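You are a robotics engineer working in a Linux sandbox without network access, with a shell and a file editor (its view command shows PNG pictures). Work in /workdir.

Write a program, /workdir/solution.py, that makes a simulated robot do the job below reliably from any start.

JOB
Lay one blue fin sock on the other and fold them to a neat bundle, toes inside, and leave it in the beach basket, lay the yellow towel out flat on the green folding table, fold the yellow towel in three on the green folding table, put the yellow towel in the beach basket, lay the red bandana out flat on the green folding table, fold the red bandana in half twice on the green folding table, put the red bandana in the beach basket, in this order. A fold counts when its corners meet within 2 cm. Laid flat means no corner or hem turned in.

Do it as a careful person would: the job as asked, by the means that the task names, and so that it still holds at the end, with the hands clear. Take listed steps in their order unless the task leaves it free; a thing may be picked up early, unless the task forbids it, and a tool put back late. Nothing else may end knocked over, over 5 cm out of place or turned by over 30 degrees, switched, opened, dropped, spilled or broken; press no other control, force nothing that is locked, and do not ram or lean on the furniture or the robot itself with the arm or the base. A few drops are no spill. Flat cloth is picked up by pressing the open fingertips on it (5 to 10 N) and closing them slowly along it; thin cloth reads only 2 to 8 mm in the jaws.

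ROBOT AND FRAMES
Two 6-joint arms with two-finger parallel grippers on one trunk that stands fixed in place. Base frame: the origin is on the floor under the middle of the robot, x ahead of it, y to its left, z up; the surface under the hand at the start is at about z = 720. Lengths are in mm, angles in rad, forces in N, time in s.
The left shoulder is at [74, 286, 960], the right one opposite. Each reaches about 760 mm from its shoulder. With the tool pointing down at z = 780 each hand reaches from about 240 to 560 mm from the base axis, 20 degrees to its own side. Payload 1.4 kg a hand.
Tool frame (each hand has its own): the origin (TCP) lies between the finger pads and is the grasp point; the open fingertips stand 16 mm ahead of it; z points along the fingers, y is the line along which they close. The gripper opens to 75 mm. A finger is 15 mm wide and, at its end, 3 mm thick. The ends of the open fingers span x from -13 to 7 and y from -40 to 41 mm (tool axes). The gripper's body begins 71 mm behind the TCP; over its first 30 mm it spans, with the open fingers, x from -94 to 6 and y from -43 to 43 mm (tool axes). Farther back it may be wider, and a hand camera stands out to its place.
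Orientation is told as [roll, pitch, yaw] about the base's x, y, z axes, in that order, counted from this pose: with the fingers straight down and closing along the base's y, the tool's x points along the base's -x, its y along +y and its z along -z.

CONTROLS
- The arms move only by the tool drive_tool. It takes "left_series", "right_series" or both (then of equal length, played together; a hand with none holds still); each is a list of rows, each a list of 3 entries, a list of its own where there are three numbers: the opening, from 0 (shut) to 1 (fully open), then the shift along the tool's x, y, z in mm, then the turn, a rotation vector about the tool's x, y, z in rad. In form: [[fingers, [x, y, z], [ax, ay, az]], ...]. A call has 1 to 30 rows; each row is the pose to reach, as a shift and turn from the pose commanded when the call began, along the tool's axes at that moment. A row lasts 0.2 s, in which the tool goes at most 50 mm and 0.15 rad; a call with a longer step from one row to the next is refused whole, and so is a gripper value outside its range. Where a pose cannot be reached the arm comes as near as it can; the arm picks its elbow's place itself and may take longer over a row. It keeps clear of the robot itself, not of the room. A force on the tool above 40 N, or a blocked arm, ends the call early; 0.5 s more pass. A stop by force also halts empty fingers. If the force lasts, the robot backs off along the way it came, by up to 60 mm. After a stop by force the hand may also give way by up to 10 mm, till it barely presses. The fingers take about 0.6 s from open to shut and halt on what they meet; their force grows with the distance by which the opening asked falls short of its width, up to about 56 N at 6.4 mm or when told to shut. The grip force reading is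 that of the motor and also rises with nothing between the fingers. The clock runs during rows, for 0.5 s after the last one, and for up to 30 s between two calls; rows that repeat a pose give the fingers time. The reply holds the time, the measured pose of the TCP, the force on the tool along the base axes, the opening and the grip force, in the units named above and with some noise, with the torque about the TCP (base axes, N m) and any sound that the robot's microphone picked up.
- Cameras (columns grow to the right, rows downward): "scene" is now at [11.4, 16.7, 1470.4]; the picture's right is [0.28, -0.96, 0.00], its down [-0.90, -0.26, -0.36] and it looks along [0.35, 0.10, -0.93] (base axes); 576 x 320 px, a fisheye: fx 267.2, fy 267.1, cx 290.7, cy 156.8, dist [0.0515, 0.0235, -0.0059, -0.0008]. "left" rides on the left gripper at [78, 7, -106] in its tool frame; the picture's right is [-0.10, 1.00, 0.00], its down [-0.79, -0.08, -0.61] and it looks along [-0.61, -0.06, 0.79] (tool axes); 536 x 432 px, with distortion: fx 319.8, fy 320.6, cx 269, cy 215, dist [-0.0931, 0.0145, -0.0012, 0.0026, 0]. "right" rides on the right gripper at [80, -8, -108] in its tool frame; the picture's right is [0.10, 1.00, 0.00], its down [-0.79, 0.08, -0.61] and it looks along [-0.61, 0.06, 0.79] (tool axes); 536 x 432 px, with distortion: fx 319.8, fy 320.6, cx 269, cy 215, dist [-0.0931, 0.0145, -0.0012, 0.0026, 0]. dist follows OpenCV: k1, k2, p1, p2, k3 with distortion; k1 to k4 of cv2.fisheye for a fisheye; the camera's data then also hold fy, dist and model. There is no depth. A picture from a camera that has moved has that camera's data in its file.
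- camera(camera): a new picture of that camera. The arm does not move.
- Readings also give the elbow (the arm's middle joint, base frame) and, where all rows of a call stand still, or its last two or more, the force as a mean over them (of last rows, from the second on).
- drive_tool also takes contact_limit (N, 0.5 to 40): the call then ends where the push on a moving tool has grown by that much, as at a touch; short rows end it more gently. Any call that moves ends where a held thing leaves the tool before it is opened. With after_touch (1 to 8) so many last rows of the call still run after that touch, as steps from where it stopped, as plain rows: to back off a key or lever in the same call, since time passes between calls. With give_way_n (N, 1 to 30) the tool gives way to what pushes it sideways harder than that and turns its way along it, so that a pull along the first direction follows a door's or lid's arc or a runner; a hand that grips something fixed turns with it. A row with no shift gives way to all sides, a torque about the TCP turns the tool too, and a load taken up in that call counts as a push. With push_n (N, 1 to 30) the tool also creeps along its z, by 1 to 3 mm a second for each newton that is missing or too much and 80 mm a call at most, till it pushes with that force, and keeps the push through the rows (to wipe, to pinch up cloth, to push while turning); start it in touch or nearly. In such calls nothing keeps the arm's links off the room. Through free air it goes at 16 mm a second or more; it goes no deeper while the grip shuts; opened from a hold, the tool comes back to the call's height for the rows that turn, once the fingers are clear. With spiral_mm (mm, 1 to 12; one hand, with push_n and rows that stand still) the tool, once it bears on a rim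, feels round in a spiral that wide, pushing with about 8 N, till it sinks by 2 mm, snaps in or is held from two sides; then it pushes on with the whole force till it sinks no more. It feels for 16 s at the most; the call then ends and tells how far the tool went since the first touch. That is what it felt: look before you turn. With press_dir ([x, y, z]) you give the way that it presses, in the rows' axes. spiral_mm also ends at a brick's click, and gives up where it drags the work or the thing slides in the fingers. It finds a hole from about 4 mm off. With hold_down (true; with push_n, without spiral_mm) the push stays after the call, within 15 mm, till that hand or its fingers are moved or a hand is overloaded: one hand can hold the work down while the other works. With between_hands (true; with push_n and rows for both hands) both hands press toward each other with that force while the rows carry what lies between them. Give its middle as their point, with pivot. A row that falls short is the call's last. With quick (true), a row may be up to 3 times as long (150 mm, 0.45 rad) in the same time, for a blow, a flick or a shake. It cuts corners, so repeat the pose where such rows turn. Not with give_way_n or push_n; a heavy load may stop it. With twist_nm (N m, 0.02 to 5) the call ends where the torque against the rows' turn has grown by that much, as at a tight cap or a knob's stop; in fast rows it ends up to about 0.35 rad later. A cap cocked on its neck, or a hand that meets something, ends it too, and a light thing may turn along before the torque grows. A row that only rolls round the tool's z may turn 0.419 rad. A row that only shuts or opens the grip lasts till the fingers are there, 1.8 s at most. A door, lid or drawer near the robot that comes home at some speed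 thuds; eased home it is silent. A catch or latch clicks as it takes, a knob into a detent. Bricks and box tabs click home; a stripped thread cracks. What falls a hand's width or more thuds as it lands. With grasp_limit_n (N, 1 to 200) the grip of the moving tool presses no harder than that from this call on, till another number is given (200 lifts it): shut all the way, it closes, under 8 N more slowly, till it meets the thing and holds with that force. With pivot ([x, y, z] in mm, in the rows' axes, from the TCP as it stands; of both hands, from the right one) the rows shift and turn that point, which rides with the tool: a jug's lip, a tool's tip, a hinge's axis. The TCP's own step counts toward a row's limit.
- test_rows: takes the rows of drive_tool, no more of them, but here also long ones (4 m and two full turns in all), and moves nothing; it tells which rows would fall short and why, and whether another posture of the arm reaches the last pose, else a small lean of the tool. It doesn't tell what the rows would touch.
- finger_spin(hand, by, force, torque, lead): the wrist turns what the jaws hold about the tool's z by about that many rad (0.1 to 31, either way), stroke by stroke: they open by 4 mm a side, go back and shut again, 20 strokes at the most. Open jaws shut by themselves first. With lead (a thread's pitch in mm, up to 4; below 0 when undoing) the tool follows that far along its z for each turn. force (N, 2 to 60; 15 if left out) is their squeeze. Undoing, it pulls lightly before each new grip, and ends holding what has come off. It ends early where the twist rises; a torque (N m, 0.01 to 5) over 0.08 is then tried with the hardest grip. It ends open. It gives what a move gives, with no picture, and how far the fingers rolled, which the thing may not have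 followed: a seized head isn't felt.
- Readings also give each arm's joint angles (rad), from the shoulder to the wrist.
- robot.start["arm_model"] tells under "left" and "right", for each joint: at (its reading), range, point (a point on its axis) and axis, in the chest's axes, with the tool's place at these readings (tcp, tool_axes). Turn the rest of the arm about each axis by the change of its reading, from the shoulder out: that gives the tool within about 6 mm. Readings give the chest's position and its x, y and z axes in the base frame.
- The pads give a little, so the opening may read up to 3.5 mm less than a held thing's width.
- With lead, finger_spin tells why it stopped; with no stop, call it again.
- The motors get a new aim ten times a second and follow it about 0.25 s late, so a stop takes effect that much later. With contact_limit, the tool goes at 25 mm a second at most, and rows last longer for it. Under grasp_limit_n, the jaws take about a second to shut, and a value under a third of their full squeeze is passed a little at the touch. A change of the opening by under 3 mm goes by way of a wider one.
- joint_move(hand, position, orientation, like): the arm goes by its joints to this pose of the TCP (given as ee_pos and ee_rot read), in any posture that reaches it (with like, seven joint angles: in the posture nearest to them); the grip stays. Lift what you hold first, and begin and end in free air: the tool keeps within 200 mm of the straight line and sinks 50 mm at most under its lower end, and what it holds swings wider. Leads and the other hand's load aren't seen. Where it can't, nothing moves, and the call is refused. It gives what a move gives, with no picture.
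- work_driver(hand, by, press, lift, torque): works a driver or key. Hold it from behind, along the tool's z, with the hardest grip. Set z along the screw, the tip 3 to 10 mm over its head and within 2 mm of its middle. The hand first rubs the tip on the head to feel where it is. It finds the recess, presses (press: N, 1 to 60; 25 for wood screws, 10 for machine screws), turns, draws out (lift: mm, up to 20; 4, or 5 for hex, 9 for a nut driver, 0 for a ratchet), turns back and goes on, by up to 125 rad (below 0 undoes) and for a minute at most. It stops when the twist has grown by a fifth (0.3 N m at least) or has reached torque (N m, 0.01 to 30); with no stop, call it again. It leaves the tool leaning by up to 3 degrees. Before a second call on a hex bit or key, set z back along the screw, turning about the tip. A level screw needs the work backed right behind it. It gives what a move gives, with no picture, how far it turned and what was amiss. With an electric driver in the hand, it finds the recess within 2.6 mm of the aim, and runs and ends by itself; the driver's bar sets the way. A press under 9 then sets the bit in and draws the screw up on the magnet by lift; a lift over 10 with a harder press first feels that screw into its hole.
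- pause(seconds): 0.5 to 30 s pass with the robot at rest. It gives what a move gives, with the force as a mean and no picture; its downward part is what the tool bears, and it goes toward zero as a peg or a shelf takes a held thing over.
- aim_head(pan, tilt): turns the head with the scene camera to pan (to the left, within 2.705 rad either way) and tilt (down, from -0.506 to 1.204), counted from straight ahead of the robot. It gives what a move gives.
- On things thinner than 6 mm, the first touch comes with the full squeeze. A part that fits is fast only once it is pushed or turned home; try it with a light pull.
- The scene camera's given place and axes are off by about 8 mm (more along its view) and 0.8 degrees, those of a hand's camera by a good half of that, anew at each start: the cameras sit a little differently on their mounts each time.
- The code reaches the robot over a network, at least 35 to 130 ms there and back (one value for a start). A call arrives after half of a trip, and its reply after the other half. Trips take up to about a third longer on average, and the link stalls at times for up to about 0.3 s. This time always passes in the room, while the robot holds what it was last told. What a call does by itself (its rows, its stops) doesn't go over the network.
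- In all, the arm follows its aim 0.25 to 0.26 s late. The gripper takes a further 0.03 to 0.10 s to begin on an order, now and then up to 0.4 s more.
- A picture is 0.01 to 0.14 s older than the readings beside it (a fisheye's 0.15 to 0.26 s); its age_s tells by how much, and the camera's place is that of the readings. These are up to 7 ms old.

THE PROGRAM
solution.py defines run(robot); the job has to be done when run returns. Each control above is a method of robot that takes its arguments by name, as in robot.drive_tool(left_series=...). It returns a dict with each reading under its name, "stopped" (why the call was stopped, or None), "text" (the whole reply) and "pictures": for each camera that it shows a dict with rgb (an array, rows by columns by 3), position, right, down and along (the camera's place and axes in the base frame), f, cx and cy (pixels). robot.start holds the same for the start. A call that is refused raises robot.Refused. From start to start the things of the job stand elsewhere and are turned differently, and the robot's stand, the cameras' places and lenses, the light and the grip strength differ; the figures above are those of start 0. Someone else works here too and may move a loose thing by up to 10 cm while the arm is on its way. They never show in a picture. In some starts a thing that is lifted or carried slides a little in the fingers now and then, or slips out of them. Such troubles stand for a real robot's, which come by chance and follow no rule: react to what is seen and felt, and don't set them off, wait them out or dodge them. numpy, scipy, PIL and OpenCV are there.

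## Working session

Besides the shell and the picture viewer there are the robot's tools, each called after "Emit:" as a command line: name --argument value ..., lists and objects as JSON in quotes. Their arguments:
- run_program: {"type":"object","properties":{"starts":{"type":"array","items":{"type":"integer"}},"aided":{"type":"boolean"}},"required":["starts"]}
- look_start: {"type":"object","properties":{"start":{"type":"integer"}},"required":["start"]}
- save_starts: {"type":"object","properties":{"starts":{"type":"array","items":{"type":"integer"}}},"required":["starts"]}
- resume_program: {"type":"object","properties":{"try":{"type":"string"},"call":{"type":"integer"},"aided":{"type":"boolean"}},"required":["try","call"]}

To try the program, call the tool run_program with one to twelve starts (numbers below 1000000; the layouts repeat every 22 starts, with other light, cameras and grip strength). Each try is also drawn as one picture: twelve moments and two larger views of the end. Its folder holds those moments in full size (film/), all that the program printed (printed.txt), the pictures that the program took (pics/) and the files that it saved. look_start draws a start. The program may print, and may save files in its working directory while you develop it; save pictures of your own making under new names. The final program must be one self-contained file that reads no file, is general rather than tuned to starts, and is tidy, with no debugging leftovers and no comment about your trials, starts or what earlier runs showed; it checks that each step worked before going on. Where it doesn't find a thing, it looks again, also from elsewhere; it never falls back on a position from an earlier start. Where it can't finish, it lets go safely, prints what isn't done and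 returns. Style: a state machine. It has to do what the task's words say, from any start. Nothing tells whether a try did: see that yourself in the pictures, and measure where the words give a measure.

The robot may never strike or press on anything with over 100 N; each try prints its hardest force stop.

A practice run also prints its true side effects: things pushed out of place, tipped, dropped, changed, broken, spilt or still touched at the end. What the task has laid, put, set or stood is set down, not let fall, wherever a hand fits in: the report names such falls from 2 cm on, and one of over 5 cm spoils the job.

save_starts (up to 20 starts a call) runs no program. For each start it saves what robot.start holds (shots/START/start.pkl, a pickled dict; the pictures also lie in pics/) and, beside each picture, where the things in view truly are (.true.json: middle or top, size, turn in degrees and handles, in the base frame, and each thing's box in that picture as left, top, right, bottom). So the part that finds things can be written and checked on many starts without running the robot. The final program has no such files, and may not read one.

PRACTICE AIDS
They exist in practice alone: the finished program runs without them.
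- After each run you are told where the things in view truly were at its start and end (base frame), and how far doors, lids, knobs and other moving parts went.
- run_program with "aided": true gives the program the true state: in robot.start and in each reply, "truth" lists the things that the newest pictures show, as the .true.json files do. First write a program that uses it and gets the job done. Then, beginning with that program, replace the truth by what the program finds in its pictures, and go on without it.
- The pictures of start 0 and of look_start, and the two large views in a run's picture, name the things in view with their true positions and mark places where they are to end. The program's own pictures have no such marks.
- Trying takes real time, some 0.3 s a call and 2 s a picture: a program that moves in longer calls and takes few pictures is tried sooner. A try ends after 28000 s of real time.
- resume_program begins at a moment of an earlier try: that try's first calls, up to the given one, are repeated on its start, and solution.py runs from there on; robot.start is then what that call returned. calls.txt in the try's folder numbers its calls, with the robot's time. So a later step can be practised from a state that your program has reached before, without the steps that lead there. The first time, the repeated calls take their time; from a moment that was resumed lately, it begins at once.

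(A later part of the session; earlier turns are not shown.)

```bash
cd /workdir; for s in 0 2 14 20 8 4 7 12; do echo "== $s"; W=220 dev/ev 087 $s "ARC|FOLDED|QUAD|SETBACK"; done
```

```text
== 0
[86] QUAD 0 [439 -5] -0.10 [403 418 412 402] [9 11 3 4] 1.93 T [[-4 420 1] [-24 19 1] [-412 27 1] [-416 406 1]] top 25
[94] QUAD 0 [484 1] -0.05 [421 417 418 411] [4 12 4 4] 1.09 T [[-12 422 1] [-23 21 1] [-419 6 1] [-422 412 1]] top 7
[112] ARC 0 C bot [0 0] [0 17] seen [[9 0] [20 -20]] top 28 [2.5 1.9]
[116] SETBACK a move fell short: stopped in row 1 right hand: the held thing left the tool; the commanded pose is now the measured one
[123] QUAD 0 [488 10] -0.07 [405 418 416 404] [1 12 3 8] 3.20 T [[-7 421 1] [-24 20 1] [-409 14 13] [-415 403 1]] top 13
[131] QUAD 0 [477 -4] -0.02 [417 418 416 414] [3 12 2 5] 0 T [[-12 421 1] [-22 21 1] [-415 5 13] [-422 410 1]] top 13
[149] ARC 0 C bot [0 0] [1 2] seen [[8 1] [20 -20]] top 29 [2.3 1.9]
[160] ARC 0 A bot [0 0] [7 3] seen [[8 3] [19 -20]] top 30 [2.6 1.9]
[171] ARC 0 B bot [0 0] [5 2] seen [[8 2] [21 -19]] top 30 [2.5 1.9]
[177] FOLDED T [[-9 417 1] [-16 18 1] [6 13 17] [-7 414 18]] top 18
[192] QUAD 0 [598 -14] 0.02 [199 409 194 407] [4 -0 -2 1] 6.80 T [[-12 412 1] [-28 21 1] [-3 13 7] [-11 401 20]] top 20
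[193] QUAD 1 [598 -14] -1.56 [407 199 409 194] [0 4 -0 -1] 6.72 T [[-411 186 1] [-19 171 1] [-12 195 7] [-400 187 20]] top 20
[202] QUAD 1 [442 6] 3.13 [415 204 419 200] [-7 2 3 1] 3.81 T [[-410 198 1] [-11 187 1] [-3 210 6] [-401 200 19]] top 19
[222] ARC 1 C bot [0 -2] [-1 -2] seen [[33 -189] [16 7]] top 38 [3.4 1.7]
[233] ARC 1 A bot [0 0] [0 0] seen [[34 -183] [15 8]] top 39 [3.1 2.0]
[244] ARC 1 B bot [0 0] [0 1] seen [[30 -183] [19 8]] top 37 [3.1 2.4]
[250] FOLDED T [[-18 171 11] [-29 183 1] [-21 205 2] [-13 196 3]] top 32
[267] QUAD 1 [327 11] -3.07 [210 202 209 204] [0 4 3 1] 0 T [[10 193 8] [-12 187 1] [-2 205 2] [10 198 1]] top 19
== 2
[168] QUAD 0 [445 1] -0.02 [413 419 415 415] [5 0 8 6] 0 T [[-413 410 1] [-8 410 1] [-4 6 8] [-410 10 14]] top 14
[176] QUAD 0 [489 5] -0.04 [418 418 418 413] [7 2 9 6] 0.02 T [[-413 413 1] [-12 408 1] [-4 6 7] [-413 10 13]] top 15
[194] ARC 0 B bot [-2 5] [-3 22] seen [[10 -6] [3 -6]] top 39 [1.0 2.2]
[205] ARC 0 A bot [0 0] [0 19] seen [[12 -4] [3 -8]] top 38 [1.0 2.1]
[216] ARC 0 C bot [0 2] [0 17] seen [[13 -4] [3 -5]] top 38 [1.0 2.1]
[222] FOLDED T [[-315 226 1] [-33 410 1] [14 7 5] [-5 15 5]] top 33
[237] QUAD 0 [602 -11] 0.11 [311 405 317 409] [79 -3 2 80] 102.40 T [[-310 263 1] [4 401 1] [-1 5 9] [-15 20 6]] top 30
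[275] QUAD 0 [451 8] 0.02 [420 419 413 416] [2 2 3 7] 0.36 T [[-419 4 1] [-411 405 1] [-6 418 5] [-3 5 3]] top 12
[301] ARC 0 B bot [0 0] [-1 1] seen [[1 -1] [7 5]] top 25 [1.9 1.7]
[312] ARC 0 A bot [0 0] [1 1] seen [[-1 -4] [5 -3]] top 25 [1.9 1.7]
[323] ARC 0 C bot [0 0] [6 1] seen [[2 -1] [8 -2]] top 26 [1.9 1.7]
[329] FOLDED T [[-3 11 19] [-3 405 16] [1 414 5] [1 3 3]] top 19
[346] QUAD 0 [550 -6] 0.04 [211 411 193 411] [3 -1 -0 5] 5.42 T [[-2 7 9] [-4 395 15] [0 412 3] [-3 2 2]] top 19
[347] QUAD 1 [550 -6] 1.61 [411 193 411 211] [-1 -0 5 4] 5.46 T [[-404 3 9] [-16 4 15] [1 1 3] [-409 3 2]] top 19
[356] QUAD 1 [431 2] 3.12 [417 203 416 206] [1 1 4 1] 4.41 T [[-408 -3 10] [-19 3 15] [-1 -1 4] [-413 -2 2]] top 16
[376] ARC 1 B bot [0 0] [5 4] seen [[0 -2] [16 -193]] top 33 [2.4 2.5]
== 14
[123] QUAD 0 [464 -0] 0.02 [419 418 415 417] [1 7 -0 11] 2.65 T [[-413 -1 1] [-397 400 1] [-1 407 13] [-18 14 1]] top 13
[141] ARC 0 C bot [0 0] [4 7] seen [[1 -6] [21 -12]] top 22 [2.0 1.4]
[152] ARC 0 A bot [0 0] [15 9] seen [[1 -8] [28 -18]] top 21 [2.0 1.9]
[163] ARC 0 B bot [0 0] [14 5] seen [[3 -8] [25 -16]] top 24 [2.0 1.9]
[169] FOLDED T [[-14 8 16] [-18 405 16] [-5 410 11] [-13 19 1]] top 17
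[184] QUAD 0 [598 -2] 0.07 [207 409 203 407] [1 5 -3 -0] 4.27 T [[-11 3 8] [-7 390 16] [4 402 9] [-17 16 1]] top 16
[185] QUAD 1 [598 -2] 1.64 [409 203 407 206] [4 -3 -0 1] 4.23 T [[-405 11 8] [-19 8 16] [-6 -4 9] [-393 18 1]] top 16
[193] QUAD 1 [443 4] 3.09 [417 201 417 202] [2 3 0 -1] 1.09 T [[-415 5 5] [-16 11 16] [-6 -2 9] [-401 17 1]] top 16
[213] ARC 1 C bot [0 0] [0 1] seen [[11 4] [18 -190]] top 34 [2.5 2.3]
[224] ARC 1 A bot [0 0] [6 6] seen [[15 6] [24 -190]] top 37 [2.5 2.3]
[235] ARC 1 B bot [0 0] [0 0] seen [[2 4] [18 -190]] top 41 [2.3 2.3]
[241] FOLDED T [[-4 3 15] [-7 3 12] [-1 -4 8] [-19 26 22]] top 40
[258] QUAD 1 [328 9] 3.07 [206 203 206 204] [-3 4 2 4] 1.15 T [[-6 8 9] [-9 7 7] [-6 0 7] [-10 39 25]] top 30
== 20
[118] QUAD 0 [467 -1] 0.03 [416 412 411 411] [7 8 1 3] 5.50 T [[-4 407 9] [-10 16 1] [-413 11 15] [-412 417 1]] top 15
[148] SETBACK the pinch missed the bandana
[153] QUAD 0 [458 -0] 0 [416 415 410 414] [5 7 3 8] 1.30 T [[-7 414 4] [-8 12 1] [-415 4 3] [-412 406 1]] top 14
[161] QUAD 0 [488 -3] 0.02 [418 417 415 412] [6 5 4 7] 0.51 T [[-5 415 4] [-9 12 1] [-415 7 4] [-413 408 1]] top 14
[200] ARC 0 B bot [0 0] [5 0] seen [[1 -3] [18 -2]] top 30 [2.0 2.0]
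[211] ARC 0 A bot [0 0] [14 2] seen [[-1 -4] [22 -7]] top 28 [2.0 2.0]
[222] ARC 0 C bot [0 0] [6 -1] seen [[1 -3] [18 -5]] top 28 [2.0 2.0]
[228] FOLDED T [[-12 408 2] [-5 -4 1] [12 8 16] [-15 400 15]] top 17
[244] QUAD 0 [610 -17] 0.11 [207 409 210 405] [2 2 3 10] 6.28 T [[1 407 3] [-28 0 1] [-8 13 13] [-7 399 15]] top 18
[245] QUAD 1 [610 -17] 1.68 [409 210 405 207] [3 3 10 2] 6.28 T [[-2 1 3] [-409 29 1] [-396 9 13] [-10 9 15]] top 18
[254] QUAD 1 [440 -5] 3.10 [416 200 411 205] [4 1 1 -4] 1.57 T [[-1 -5 5] [-413 20 1] [-403 -2 12] [-9 3 15]] top 18
[322] SETBACK the pinch missed the bandana
[328] QUAD 1 [449 1] 3.08 [411 204 394 191] [4 2 5 2] 6.61 T [[-2 -2 5] [-409 36 1] [-409 13 6] [-10 5 15]] top 41
[337] QUAD 1 [439 -3] 3.09 [415 205 408 202] [3 4 3 4] 1.92 T [[-1 -4 5] [-411 26 1] [-408 1 5] [-9 4 15]] top 27
[357] ARC 1 B bot [0 0] [0 0] seen [[8 1] [18 -197]] top 46 [1.8 2.5]
[368] ARC 1 A bot [0 0] [0 0] seen [[17 1] [20 -199]] top 42 [1.8 2.5]
[379] ARC 1 C bot [0 0] [0 1] seen [[17 1] [19 -197]] top 40 [1.8 2.5]
[385] FOLDED T [[-15 -1 5] [-152 193 12] [22 30 2] [-22 6 16]] top 33
[411] QUAD 1 [314 -3] 3.13 [215 209 208 205] [3 9 6 2] 0 T [[-23 -2 2] [-149 189 7] [21 17 3] [-29 4 13]] top 20
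== 8
[111] QUAD 0 [461 -8] -0.04 [418 412 420 409] [-0 4 1 2] 3.19 T [[-416 1 1] [-424 410 1] [-11 401 10] [-4 1 1]] top 10
[129] SETBACK a move fell short: stopped in row 4 right hand: the held thing left the tool; the commanded pose is now the measured one
[136] QUAD 0 [450 -3] -0 [418 414 410 412] [9 4 1 16] 0.75 T [[-406 4 1] [-397 407 1] [-10 405 8] [-4 1 1]] top 16
[144] QUAD 0 [487 -4] 0.03 [420 419 416 408] [7 4 2 11] 0 T [[-411 10 1] [-411 409 1] [-10 410 8] [-6 0 1]] top 14
[185] ARC 0 C bot [0 0] [10 0] seen [[4 -5] [12 1]] top 25 [2.3 2.3]
[196] ARC 0 A bot [0 0] [5 16] seen [[4 -7] [11 -3]] top 30 [2.1 2.3]
[207] ARC 0 B bot [0 0] [14 0] seen [[4 -5] [11 -1]] top 30 [2.1 2.3]
[213] FOLDED T [[27 12 2] [-10 411 18] [-9 409 1] [7 -4 1]] top 18
[231] QUAD 0 [614 -13] 0.11 [208 413 216 403] [1 10 3 4] 5.58 T [[-4 15 4] [-15 402 20] [-7 405 3] [-24 -1 1]] top 20
[333] SETBACK a move fell short: stopped in row 5 left hand: the held thing left the tool; the commanded pose is now the measured one
== 4
[126] QUAD 0 [476 16] 0.02 [400 415 418 413] [13 1 6 1] 3.08 T [[11 21 3] [0 399 1] [-397 408 1] [-382 6 16]] top 16
[144] ARC 0 B bot [0 0] [4 2] seen [[12 -7] [-2 -11]] top 22 [2.1 1.7]
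[155] ARC 0 A bot [0 0] [8 3] seen [[11 -11] [4 -5]] top 20 [1.8 1.7]
[166] ARC 0 C bot [0 0] [8 1] seen [[7 -5] [2 -1]] top 21 [1.8 1.7]
[172] FOLDED T [[-1 2 1] [1 409 1] [-9 399 22] [-1 6 8]] top 22
[188] QUAD 0 [596 19] 0.03 [209 410 212 412] [2 2 -1 3] 7.71 T [[-3 2 1] [-2 403 1] [-6 403 16] [0 9 8]] top 16
[189] QUAD 1 [596 19] 1.60 [410 212 412 209] [2 -1 3 2] 7.95 T [[-409 4 1] [-8 3 1] [-8 7 16] [-401 2 8]] top 16
[198] QUAD 1 [442 2] 3.12 [420 199 418 204] [1 1 -0 0] 2.98 T [[-417 2 1] [-7 -3 1] [-5 2 15] [-410 1 8]] top 15
[218] ARC 1 B bot [0 0] [0 0] seen [[6 -4] [5 -195]] top 37 [2.3 2.2]
[229] ARC 1 A bot [0 0] [11 10] seen [[17 -5] [-3 -201]] top 38 [1.9 1.9]
[240] ARC 1 C bot [0 0] [2 1] seen [[10 0] [-8 -197]] top 37 [1.9 1.9]
[246] FOLDED T [[-8 23 16] [-7 0 1] [-4 4 11] [-4 12 17]] top 30
[248] SETBACK a move fell short: out of reach
[249] SETBACK a move fell short: out of reach
[250] SETBACK a move fell short: out of reach
[256] QUAD 1 [337 9] -3.11 [214 205 209 208] [-1 5 4 -1] 0 T [[-10 23 16] [-10 0 1] [-7 4 11] [-6 12 17]] top 30
== 7
[126] SETBACK a move fell short: stopped in row 3 right hand: the force on the tool passed its limit at 40 N the readings are from after the stop; the commanded pose is now the measured one
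[143] QUAD 0 [456 7] -0.01 [414 414 413 409] [4 4 2 9] 1.59 T [[0 407 7] [-397 401 11] [-409 10 1] [-8 13 1]] top 12
[161] ARC 0 C bot [0 -1] [30 -5] seen [[0 -2] [22 -4]] top 24 [1.9 1.9]
[172] ARC 0 A bot [0 0] [27 0] seen [[-1 -5] [9 -4]] top 22 [1.9 2.3]
[183] ARC 0 B bot [0 0] [0 27] seen [[2 -4] [12 -4]] top 20 [1.9 2.0]
[189] FOLDED T [[-15 410 7] [-23 403 8] [-3 7 28] [15 6 1]] top 28
[204] QUAD 0 [577 -10] 0.07 [203 408 207 409] [1 3 -1 5] 0.70 T [[1 409 1] [-2 407 5] [-11 9 24] [-2 7 1]] top 24
[205] QUAD 1 [577 -11] 1.64 [408 207 409 203] [2 -1 5 1] 0.88 T [[1 -3 1] [-1 0 5] [-399 9 24] [-401 0 1]] top 24
[213] QUAD 1 [436 6] 3.12 [417 201 416 202] [2 0 1 -1] 0 T [[-3 -5 1] [-4 -1 5] [-406 13 27] [-408 -2 1]] top 27
[233] ARC 1 C bot [0 0] [1 0] seen [[0 3] [10 -201]] top 33 [2.7 2.3]
[244] ARC 1 A bot [0 0] [7 8] seen [[15 2] [15 -203]] top 35 [2.6 2.1]
[255] ARC 1 B bot [0 0] [0 0] seen [[-2 2] [6 -203]] top 34 [2.6 2.1]
[261] FOLDED T [[2 -2 1] [1 0 5] [-3 -9 10] [-15 13 20]] top 41
[278] QUAD 1 [323 10] -3.13 [204 206 208 205] [-5 4 0 -0] 0 T [[-3 4 1] [-3 6 3] [-6 -4 8] [-15 12 20]] top 23
== 12
[102] QUAD 0 [460 -10] -0.07 [426 419 414 416] [0 10 -2 7] 2.83 T [[-418 1 1] [-418 407 1] [-11 408 17] [-17 17 1]] top 17
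[110] QUAD 0 [488 -14] 0.02 [420 418 417 416] [2 4 -2 7] 1.20 T [[-411 -2 1] [-418 403 1] [-10 410 13] [-20 15 1]] top 13
[140] SETBACK the pinch missed the bandana
[145] QUAD 0 [479 -13] 0.03 [422 421 420 419] [4 6 -1 8] 1.67 T [[-416 2 1] [-415 408 1] [-9 414 12] [-14 13 1]] top 13
[154] QUAD 0 [479 1] 0.01 [420 420 423 419] [5 5 -1 10] 1.14 T [[-413 0 1] [-412 406 1] [-3 411 12] [-8 5 1]] top 12
[184] SETBACK the pinch missed the bandana
[189] QUAD 0 [474 -1] 0.02 [421 422 422 419] [4 6 0 9] 1.60 T [[-412 3 1] [-416 408 1] [-8 413 12] [-7 6 1]] top 12
[197] QUAD 0 [490 1] 0 [418 422 425 421] [5 5 1 10] 0.06 T [[-410 1 1] [-417 407 1] [-3 415 6] [-13 9 1]] top 15
[236] ARC 0 B bot [-3 9] [-3 10] seen [[1 -4] [12 1]] top 38 [1.7 1.2]
[247] ARC 0 A bot [0 0] [0 7] seen [[0 -4] [15 1]] top 38 [1.7 1.2]
[258] ARC 0 C bot [0 0] [0 1] seen [[0 -4] [13 1]] top 34 [1.6 1.2]
[264] FOLDED T [[-309 176 1] [-2 400 18] [11 408 7] [-17 -2 1]] top 31
[281] QUAD 0 [590 -2] -0.10 [317 407 316 413] [89 0 1 80] 100.19 T [[-315 148 1] [-16 389 20] [-4 399 5] [3 8 1]] top 27
[310] QUAD 0 [456 -30] -0.07 [411 419 421 410] [7 -0 6 4] 0.57 T [[-419 402 10] [-16 414 1] [-1 1 7] [-397 13 1]] top 14
[318] QUAD 0 [490 -5] 0.04 [410 420 416 408] [3 -3 8 4] 1.12 T [[-419 403 9] [-26 406 1] [-2 3 7] [-409 12 1]] top 14
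[336] ARC 0 B bot [0 0] [-2 5] seen [[16 1] [8 2]] top 32 [2.1 1.3]
[347] ARC 0 A bot [0 0] [-5 11] seen [[19 1] [9 0]] top 25 [2.1 1.3]
[358] ARC 0 C bot [0 0] [19 6] seen [[58 7] [4 -4]] top 33 [2.1 1.3]
[364] FOLDED T [[-28 390 1] [-76 404 1] [1 7 3] [-6 8 17]] top 18
[379] QUAD 0 [595 6] 0.12 [211 424 210 417] [2 4 12 -2] 13.45 T [[-3 402 2] [-42 424 1] [-4 12 7] [-12 15 18]] top 19
[380] QUAD 1 [595 6] 1.69 [424 210 417 211] [4 12 -2 2] 13.57 T [[-22 3 2] [0 42 1] [-412 4 7] [-409 12 18]] top 19
[388] QUAD 1 [442 0] 3.09 [428 207 425 206] [4 10 0 -1] 10.22 T [[-21 1 3] [1 34 1] [-413 -1 3] [-411 5 17]] top 18
[408] ARC 1 B bot [0 0] [3 2] seen [[33 0] [-5 -179]] top 40 [2.0 2.7]
[419] ARC 1 A bot [0 0] [15 13] seen [[17 -33] [-8 -180]] top 42 [2.0 2.7]
[430] ARC 1 C bot [0 0] [0 0] seen [[12 -19] [-2 -180]] top 39 [1.8 2.3]
[436] FOLDED T [[-33 -14 2] [-11 16 1] [-14 26 13] [-6 14 1]] top 28
[453] QUAD 1 [332 4] 3.12 [220 218 212 212] [2 18 3 1] 0 T [[-33 1 1] [-11 29 1] [-15 27 9] [-2 27 1]] top 29
```

```bash
cd /workdir; cat dev/exp35.py; cat src/k_fold.py
```

```text
exec(open('/workdir/dev/exp22.py').read())
def table(*rows):
    g=[f[0] for f in FLIP0]; return tuple((a,h/103,np.interp(a,g,[f[2] for f in FLIP0]),np.interp(a,g,[f[3] for f in FLIP0])) for a,h in rows)
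FLIP0=FLIP
ARCS=dict(A=FLIP0,
 B=table((0.04,17),(0.14,55),(0.3,105),(0.48,138),(0.68,132),(0.86,70),(0.95,24),(1,0)),
 C=table((0.04,17),(0.14,54),(0.3,108),(0.5,168),(0.64,168),(0.86,70),(0.95,24),(1,0)))
def make(self,handler,grips):
    global FLIP
    rig=handler.rig; bites=handler.take(grips,1.0,self.level>handler.fabric.thickness); starts={h:rig.pose(h) for h in HANDS}
    way=self.targets[grips['left'].spot][2]
    def now():
        rig.snapshot('scene'); C=own('red'); return np.column_stack([C[:,:2]@way,C[:,:2]@perp(way),C[:,2]-720])
    order=V['order']
    for i,k in enumerate(order):
        A=now(); st=np.argsort(A[:,0])[2:]; W0=own('red')
        FLIP=ARCS[k]
        try: path=self.path(grips,starts,bites)[0]
        finally: FLIP=FLIP0
        rig.move({h:p[:6] for h,p in path.items()},130,0.8); B=now(); seen=[]
        for h,g in grips.items():
            c=min(self.front,key=lambda c:dist(c.point,self.targets[g.spot][0])); t=min(own('red')[st],key=lambda t:dist(t[:2],c.point))[:2]
            try: p=handler.closer(h,c).point
            except Setback: seen.append(None); continue
            seen.append([round((p-t)@way),round((p-t)@self.targets[g.spot][1])]); c.point=p+4*c.inward*0; self.targets[g.spot]=(c.point,)+self.targets[g.spot][1:]
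        FLIP=ARCS[k]
        try: path=self.path(grips,starts,bites)[0]
        finally: FLIP=FLIP0
        rig.move({h:p[6:] for h,p in path.items()},100,0.8); C=now()
        note('ARC',int(self.level>2),k,'bot',(B-A)[st,0].astype(int),(C-A)[st,0].astype(int),'seen',seen,'top',debug.truth('red')[0]['top_z']-720,[rig.arms[h].width for h in HANDS])
        handler.check_held(HANDS)
        if i+1<len(order): rig.move({h:p[-2::-1]+[starts[h]] for h,p in path.items()},130,0.8)
    handler.bench.smooth_out({hand: unit(self.targets[grip.spot][2] - self.targets[grip.spot][1]) for hand, grip in grips.items()})
    V['shots']=1; shots(rig); note("FOLDED", true_local("red", self.front[0].point, way))
    for corner in self.front:
        handler.flatten(corner, 2 * self.level); shots(rig, [min(HANDS, key=lambda h: dist(rig.pose(h)[:2], corner.point))])
    V['shots']=0
Fold.make=make
_i=BandanaHandler.__init__
def init(s,b): _i(s,b); s.leeway=9
BandanaHandler.__init__=init
# ---------------------------------------------------------------- folding towel and bandana

# The way of a hand through a fold: share of the stroke, of the arc's height, of the hand's turn and of its extra tilt.
FLIP = ((0.04, 0.17, 0.0, 0.3), (0.14, 0.57, 0.05, 0.8), (0.3, 1.0, 0.3, 1.0), (0.45, 1.0, 0.55, 1.0),
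        (0.6, 1.0, 0.8, 1.0), (0.8, 0.62, 1.0, 0.7), (0.93, 0.2, 1.0, 0.3), (1.0, 0.0, 1.0, 0.0))
FLIP_TILT = 0.5
# The way of a hand that draws a folded cloth up to the basket and across it: aside from its middle, height and lean.
DRAW_UP = ((-275, 22, 0.0), (-212, 97, 0.4))
DRAW_IN = ((-120, 97, 0.4), (40, 85, 0.4), (133, 62, 0.4), (121, 46, 0.2), (107, 22, 0.0))


class Fold:
    """A fold in half: a cloth's two back corners are turned over onto the two front ones."""

    def __init__(self, quad, level):
        self.level, self.targets, self.front = level, {}, quad.corners[1:3]
        for held, other in (quad.corners[:2], quad.corners[:1:-1]):
            along, back = sorted(other.sides, key=lambda side: abs(side @ quad.way))
            self.targets[held] = other.point, along, -back

    def path(self, grips, starts, bites):
        """The path on which the hands, holding so far inside their corners, turn them over onto the targets."""
        steps = [{} for _ in FLIP]
        for hand, grip in grips.items():
            start, (point, along, way) = starts[hand], self.targets[grip.spot]
            across, back = sorted(grip.spot.sides, key=lambda side: side @ way)
            end = point + (bites[hand] @ across) * along - (bites[hand] @ back - 4) * way
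            turn = wrap(heading(way) + heading(back) - heading(grip.spot.inward) - heading(grip.spot.closing(start)))
            arc = min(103.0, 0.45 * dist(end, start[:2]))
            for wishes, (gone, up, swung, nod) in zip(steps, FLIP):
                yaw = start[YAW] + swung * turn
                wishes[hand] = (start[:2] + gone * (end - start[:2]) + 8 * math.sin(math.pi * swung) * along,
                                max(self.level + 7 + up * arc, (1 - 2 * gone) * (start[Z] - TABLE_Z)), yaw,
                                (start[TILT] + 0.4 * nod) * direction(yaw))
        return clear_path(steps, starts), steps

    def plan(self):
        """The least strained grips, each hand leaning toward the other, and their strain; no grips if none will do."""
        pairs, best = [], (math.inf, None)
        for spots in itertools.permutations(self.targets):
            pairs += itertools.product(*([Grip(hand, spot, pose, cost - 0.5 * abs(pose[TILT]) + abs(pose[TILT] - FLIP_TILT))
                                          for cost, pose in spot.options(hand, (FLIP_TILT,))
                                          if direction(pose[YAW]) @ self.targets[spot][1] > 0]
                                         for hand, spot in zip(HANDS, spots)))
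        for pair in sorted(pairs, key=lambda pair: pair[0].cost + pair[1].cost)[:5]:
            grips = dict(zip(HANDS, pair))
            try:
                path, steps = self.path(grips, {hand: grip.pose for hand, grip in grips.items()},
                                        {hand: grip.spot.depth * grip.spot.inward for hand, grip in grips.items()})
            except Setback:
                continue
            strain = max(max(abs(pose[YAW] - wishes[hand][2]), 0.6 * dist(lean_of(pose), wishes[hand][3]))
                         for hand in HANDS for pose, wishes in zip(path[hand], steps))
            if strain < best[0] - 0.1 and balls_gap(pair[0].balls, pair[1].balls).min() > ARMS_APART:
                best = strain, grips
        return best

    def make(self, handler, grips):
        rig = handler.rig
        bites = handler.take(grips, 1.0, self.level > handler.fabric.thickness)
        rig.move(self.path(grips, {hand: rig.pose(hand) for hand in HANDS}, bites)[0], 130, 0.8)
        note("arrived", [(rig.arms[h].width, (rig.arms[h].tip() - rig.pose(h)[:3]).round(), rig.pose(h)[3:6]) for h in HANDS], level=2)  # dbg
        handler.check_held(HANDS)
        shots(rig)  # dbg
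        handler.bench.smooth_out({hand: unit(self.targets[grip.spot][2] - self.targets[grip.spot][1]) for hand, grip in grips.items()})
        shots(rig); note("FOLDED", true_local("red", self.front[0].point, self.targets[grips["left"].spot][2]))  # dbg
        for corner in self.front:
            handler.flatten(corner, 2 * self.level)
            shots(rig, [min(HANDS, key=lambda h: dist(rig.pose(h)[:2], corner.point))])  # dbg


class Pleat:
    """A fold in three: the cloth is lifted a third of the way from its back hem, and that line is laid on the front hem."""

    RIDGE = 8.0

    def __init__(self, quad, level):
        self.level, self.way, self.targets = 3 * level, quad.way, {}
        for back, front in (quad.corners[:2], quad.corners[:1:-1]):
            across = min(back.sides, key=lambda side: abs(side @ quad.way))
            self.targets[Flank(back.point + 0.34 * (front.point - back.point), quad.way, across)] = front

    def landing(self, spot, corner):
        return corner.point + (spot.INSET - 5) * spot.across - self.RIDGE * self.way

    def path(self, grips, starts):
        """The path on which the hands carry the line to a little before the hem."""
        steps = [{} for _ in FLIP]
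        for hand, grip in grips.items():
            start, end = starts[hand], self.landing(grip.spot, self.targets[grip.spot]) - 15 * self.way
            for wishes, (gone, up, swung, _) in zip(steps, FLIP):
                yaw = start[YAW] + swung * wrap(heading(grip.spot.across) - start[YAW])
                wishes[hand] = (start[:2] + gone * (end - start[:2]), self.level + 8 + 98 * up, yaw, FLIP_TILT * direction(yaw))
        return clear_path(steps, starts)

    def plan(self):
        """The least strained grips and their strain; no grips if none will do."""
        grips, strain = {}, 0.0
        for hand, (spot, corner) in zip(HANDS, sorted(self.targets.items(), key=lambda target: -target[0].point[1])):
            yaw = heading(spot.across)
            poses = [pose for _, pose in spot.options(hand, (FLIP_TILT,)) if abs(wrap(pose[YAW] - yaw)) < 1]
            end = poise(hand, self.landing(spot, corner), self.level, yaw, FLIP_TILT * spot.across)
            if not poses or end is None:
                return math.inf, None
            grips[hand] = Grip(hand, spot, poses[0], 0.0)
            strain = max(strain, abs(wrap(poses[0][YAW] - yaw)), 2 * dist(lean_of(end), FLIP_TILT * spot.across))
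        return strain, grips

    def make(self, handler, grips):
        rig = handler.rig
        handler.take(grips, 1.0)
        rig.move(self.path(grips, {hand: rig.pose(hand) for hand in HANDS}), 130, 0.8)
        ends = {}
        for hand, grip in grips.items():
            pose, corner = rig.pose(hand), handler.closer(hand, self.targets[grip.spot])
            place = self.landing(grip.spot, corner) + pose[:2] - rig.arms[hand].tip()[:2]
            ends[hand] = place, self.level, pose[YAW], lean_of(pose)
        handler.both([ends], speed=80)
        handler.check_held(HANDS)
        shots(rig)  # dbg
        handler.bench.smooth_out({hand: self.way for hand in HANDS}, sweep=15)


class Folder(SheetHandler):
    """Folds the towel or the bandana and puts it away."""

    def __init__(self, bench, fabric, manner, lane, lining):
        """The manner is Fold or Pleat. The cloth is drawn into the basket so far ahead of its middle, onto a lining so thick."""
        super().__init__(bench, fabric)
        self.manner, self.lane, self.lining = manner, lane, lining
        self.just_tried, self.carried_off, self.set_down = False, False, False

    def lead(self, quad):
        """The spot by which the folded cloth is drawn."""
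        raise NotImplementedError

    def take_lead(self, grip):
        """Pinches that spot, and tells whether all layers are held."""
        raise NotImplementedError

    def size_before(self, index):
        """The cloth's size along and across the way of this fold, before it is made."""
        return (self.fabric.creases[index - 1].size if index else self.fabric.sides)[::-1]

    def fold(self, index):
        """Slides the cloth to where the hands can make this fold, makes it, or finds it made."""
        crease, sheet, bench = self.fabric.creases[index], self.look(), self.bench
        patch, way = sheet.patch, turned(self.way, -SIDE[bench.basket_hand] * crease.turn)
        quads = [Quad(patch, hint, self.fabric.bite + 10 * (crease.layers - 1)) for hint in (way, perp(way))]
        quad = quads[0]; note("QUAD", index, patch.centre.round(), heading(quad.way), quad.sides.round(), quad.nicks().round(), quad.dent(), true_local(self.fabric.colour, quad.points[1], quad.way))  # dbg
        if quads[0].matches(crease):
            self.way, self.slides, self.just_tried = quads[0].way, 0, False
            return DONE
        quad = next((quad for quad in quads if abs(quad.excess(self.size_before(index))).max() < 28), None)
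        turn = quad and wrap(crease.toward - heading(quad.way))
        if quad is None or index == 0 and abs(turn) < 0.3 and max(np.subtract(sheet.flaws(), (WARP_LEEWAY, self.leeway))) > 2:
            self.remember([], diagonal=False)
            self.just_tried = False
            return UNDONE
        fold = self.manner(quad, crease.layers * self.fabric.thickness + crease.layers - 1)
        goal = np.array([min(crease.x, 465) if abs(turn) > 0.6 else crease.x, bench.midway(quad.sides[1] / 2 + 33)])
        strain, grips = fold.plan() if abs(turn) < 0.3 and not self.just_tried else (math.inf, None)
        self.just_tried = strain < (1.0 if abs(turn) < 0.1 and dist(goal, patch.centre) < 25 else 0.6)
        if self.just_tried:
            note("fold", index, strain)  # dbg
            fold.make(self, grips)
            self.way = turned(quad.way, SIDE[bench.basket_hand] * crease.turn)
        else:
            self.slide(patch, goal + 10 * unit(goal - patch.centre), turn)
        return AGAIN

    def fetch_back(self, patch):
        """Takes the cloth out of the basket and lays it on the table."""
        bench = self.bench
        inner = patch.chart.grid[patch.chart.depth(patch.mask) > 25]
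        grip = one_hand_grip(Bulk(inner[np.argmax(bench.basket.inside(inner))], (1, 0), math.pi, gap=50.0), [bench.basket_hand])
        if grip is None:
            raise Setback(f"the {self.fabric.name} lies out of reach")
        self.shift_heap(grip, np.array([520.0, bench.middle]), np.array([380.0, bench.middle]), self.lining + 12)

    def stow(self):
        """Lays the folded cloth in the basket, or finds it lying there; takes it out again if it fell in or came undone."""
        bench, size = self.bench, self.fabric.creases[-1].size
        patches = bench.look_into_basket(self.fabric.colour, self.lane) if self.carried_off else []
        share = (bench.basket.inside(patches[0].cells()) > -15).mean() if patches else 0.0
        if patches: show("in" + self.fabric.name, patches[0].chart, [bench.basket.corners(), patches[0].outline], [], self.fabric.colour); note("IN", share, patches[0].area / math.prod(size), Quad(patches[0], direction(0)).sides.round(), true_local(self.fabric.colour, bench.basket.centre, bench.basket.axes[0]))  # dbg
        if self.set_down and share > 0.85 and 0.7 < patches[0].area / math.prod(size) < 1.45:
            return DONE
        if share > 0.5:
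            self.fetch_back(patches[0])
        self.carried_off = self.set_down = False
        quad = Quad(self.look().patch, self.way, 45.0)
        if abs(quad.excess(size)).max() > 35:
            self.remember([], diagonal=False)
            return UNDONE
        note("READY", quad.patch.centre, heading(quad.way), quad.sides.round(), true_local(self.fabric.colour, quad.points[1], quad.way))  # dbg
        if not self.line_up(quad.patch, self.lead(quad)):
            self.draw_in(self.lead(quad))
        return AGAIN

    def line_up(self, patch, lead):
        """Slides the cloth before its lane, with the lead toward the basket; tells whether that was needed and possible."""
        bench = self.bench
        entry, bearing = bench.by_basket(self.lane, -100), heading(-lead.inward)
        goal = np.array([np.clip(entry[0], bench.near + self.fabric.creases[-1].size[0] - 55, 520), bench.midway(215)])
        turn = wrap(heading(entry - goal) - bearing)
        if abs(turn) < 0.22 and abs(wrap(heading(entry - patch.centre) - heading(entry - goal))) < 0.15 or self.slides > (abs(turn) > 0.4):
            return False
        self.slides += 1
        if not self.plan_slide(patch, self.course(patch, (goal + patch.centre) / 2, 0.55 * OVERTURN * turn))[1]:
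            return False
        self.slide(patch, goal + 15 * unit(goal - patch.centre), turn)
        return True

    def draw_in(self, lead):
        """Pinches the lead and draws the cloth over the rim, since it would fall open if it hung."""
        bench, rig, hand = self.bench, self.rig, self.bench.basket_hand
        square = wrap(bench.basket.angle - SIDE[hand] * math.pi / 2 - heading(lead.inward))
        end_bearing = outward(hand, bench.by_basket(self.lane, DRAW_IN[-1][0])) - square
        if not self.take_lead(self.handiest([Grip(hand, lead, pose, cost + max(0.0, abs(pose[YAW] - end_bearing) - 1.5))
                                             for cost, pose in lead.options(hand)])):
            return
        held = rig.pose(hand)
        self.carried_off = True

        def poses(marks, lining=0.0):
            return [bench.over_rim(hand, poise(hand, bench.by_basket(self.lane, aside - lining), min(height + lining, 97),
                                               held[YAW] + square, (0.0, SIDE[hand] * lean))) for aside, height, lean in marks]

        start = (held[:2] - bench.basket.centre) @ bench.basket.axes[1] * SIDE[hand]
        approach = [mark for mark in DRAW_UP if mark[0] > start + 30]
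        rig.move({hand: [altered(held, height=max(held[Z] - TABLE_Z, 22 if approach else 80))] + poses(approach)}, speed=100)
        self.check_held([hand])
        bench.track_basket()
        note("stow", square, held[:4], [p[[0, 1, 2, 3]].round(1) for p in poses(DRAW_IN)[-3:]], lean_of(poses(DRAW_IN)[-1]))  # dbg
        rig.move({hand: poses(DRAW_IN, self.lining)}, speed=100)
        self.check_held([hand])
        shots(rig, [hand]); note("DRAWN", true_local(self.fabric.colour, bench.basket.centre, bench.basket.axes[0]))  # dbg
        across = perp(direction(rig.pose(hand)[YAW]))
        bench.smooth_out({hand: across * np.sign(across[1] * SIDE[hand])}, sweep=0)
        self.set_down = True


class TowelHandler(Folder):
    """The folded towel is drawn by the middle of one end."""

    ALL_LAYERS = (5.7, 11.9)

    def __init__(self, bench):
        super().__init__(bench, TOWEL, Pleat, -75.0, 0.0)
        self.regrips = 0

    def lead(self, quad):
        first, second = min(quad.points.reshape(2, 2, 2), key=lambda end: dist(end.mean(0), self.bench.basket.centre))
        return Spot((first + second) / 2, perp(second - first), 45.0, 0.1, gap=60.0 + 4 * self.regrips)

    def take_lead(self, grip):
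        rig, hand = self.rig, grip.hand
        self.take({hand: grip}, 1.0, dip=0.16 + 0.04 * self.regrips)
        held = rig.pose(hand)
        w0 = rig.arms[hand].width  # dbg
        rig.move({hand: altered(held, held[:2] + 10 * grip.spot.inward, HOVER)}, speed=110)
        chart = self.bench.close_look(hand, grip.spot.point); L = [chart.at(chart.mask("green"), grip.spot.point + d * grip.spot.inward + np.arange(-50, 51)[:, None] * perp(grip.spot.inward)).mean() for d in (5, 12, 20, 28, 36)]; note("LAYERS", w0, rig.arms[hand].width, L, [p.round() for p in own("yellow") - rig.arms[hand].tip() if dist(p, 0) < 200]); show("layers", chart, [], [grip.spot.point], "yellow")  # dbg
        if self.ALL_LAYERS[0] < rig.arms[hand].width < self.ALL_LAYERS[1] or self.regrips == 2:
            self.regrips = 0
            return True
        self.regrips += 1
        rig.move({hand: held}, speed=110)
        self.bench.smooth_out({hand: -grip.spot.inward}, sweep=30)
        return False


class BandanaHandler(Folder):
    """The folded bandana is drawn by the corner where its creases meet."""

    def __init__(self, bench):
        super().__init__(bench, BANDANA, Fold, -40.0, 15.0)

    def lead(self, quad):
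        return quad.corners[0 if self.bench.basket_hand == "left" else 3]

    def take_lead(self, grip):
        self.take({grip.hand: grip}, 0.5, dip=0.04)
        return True
```

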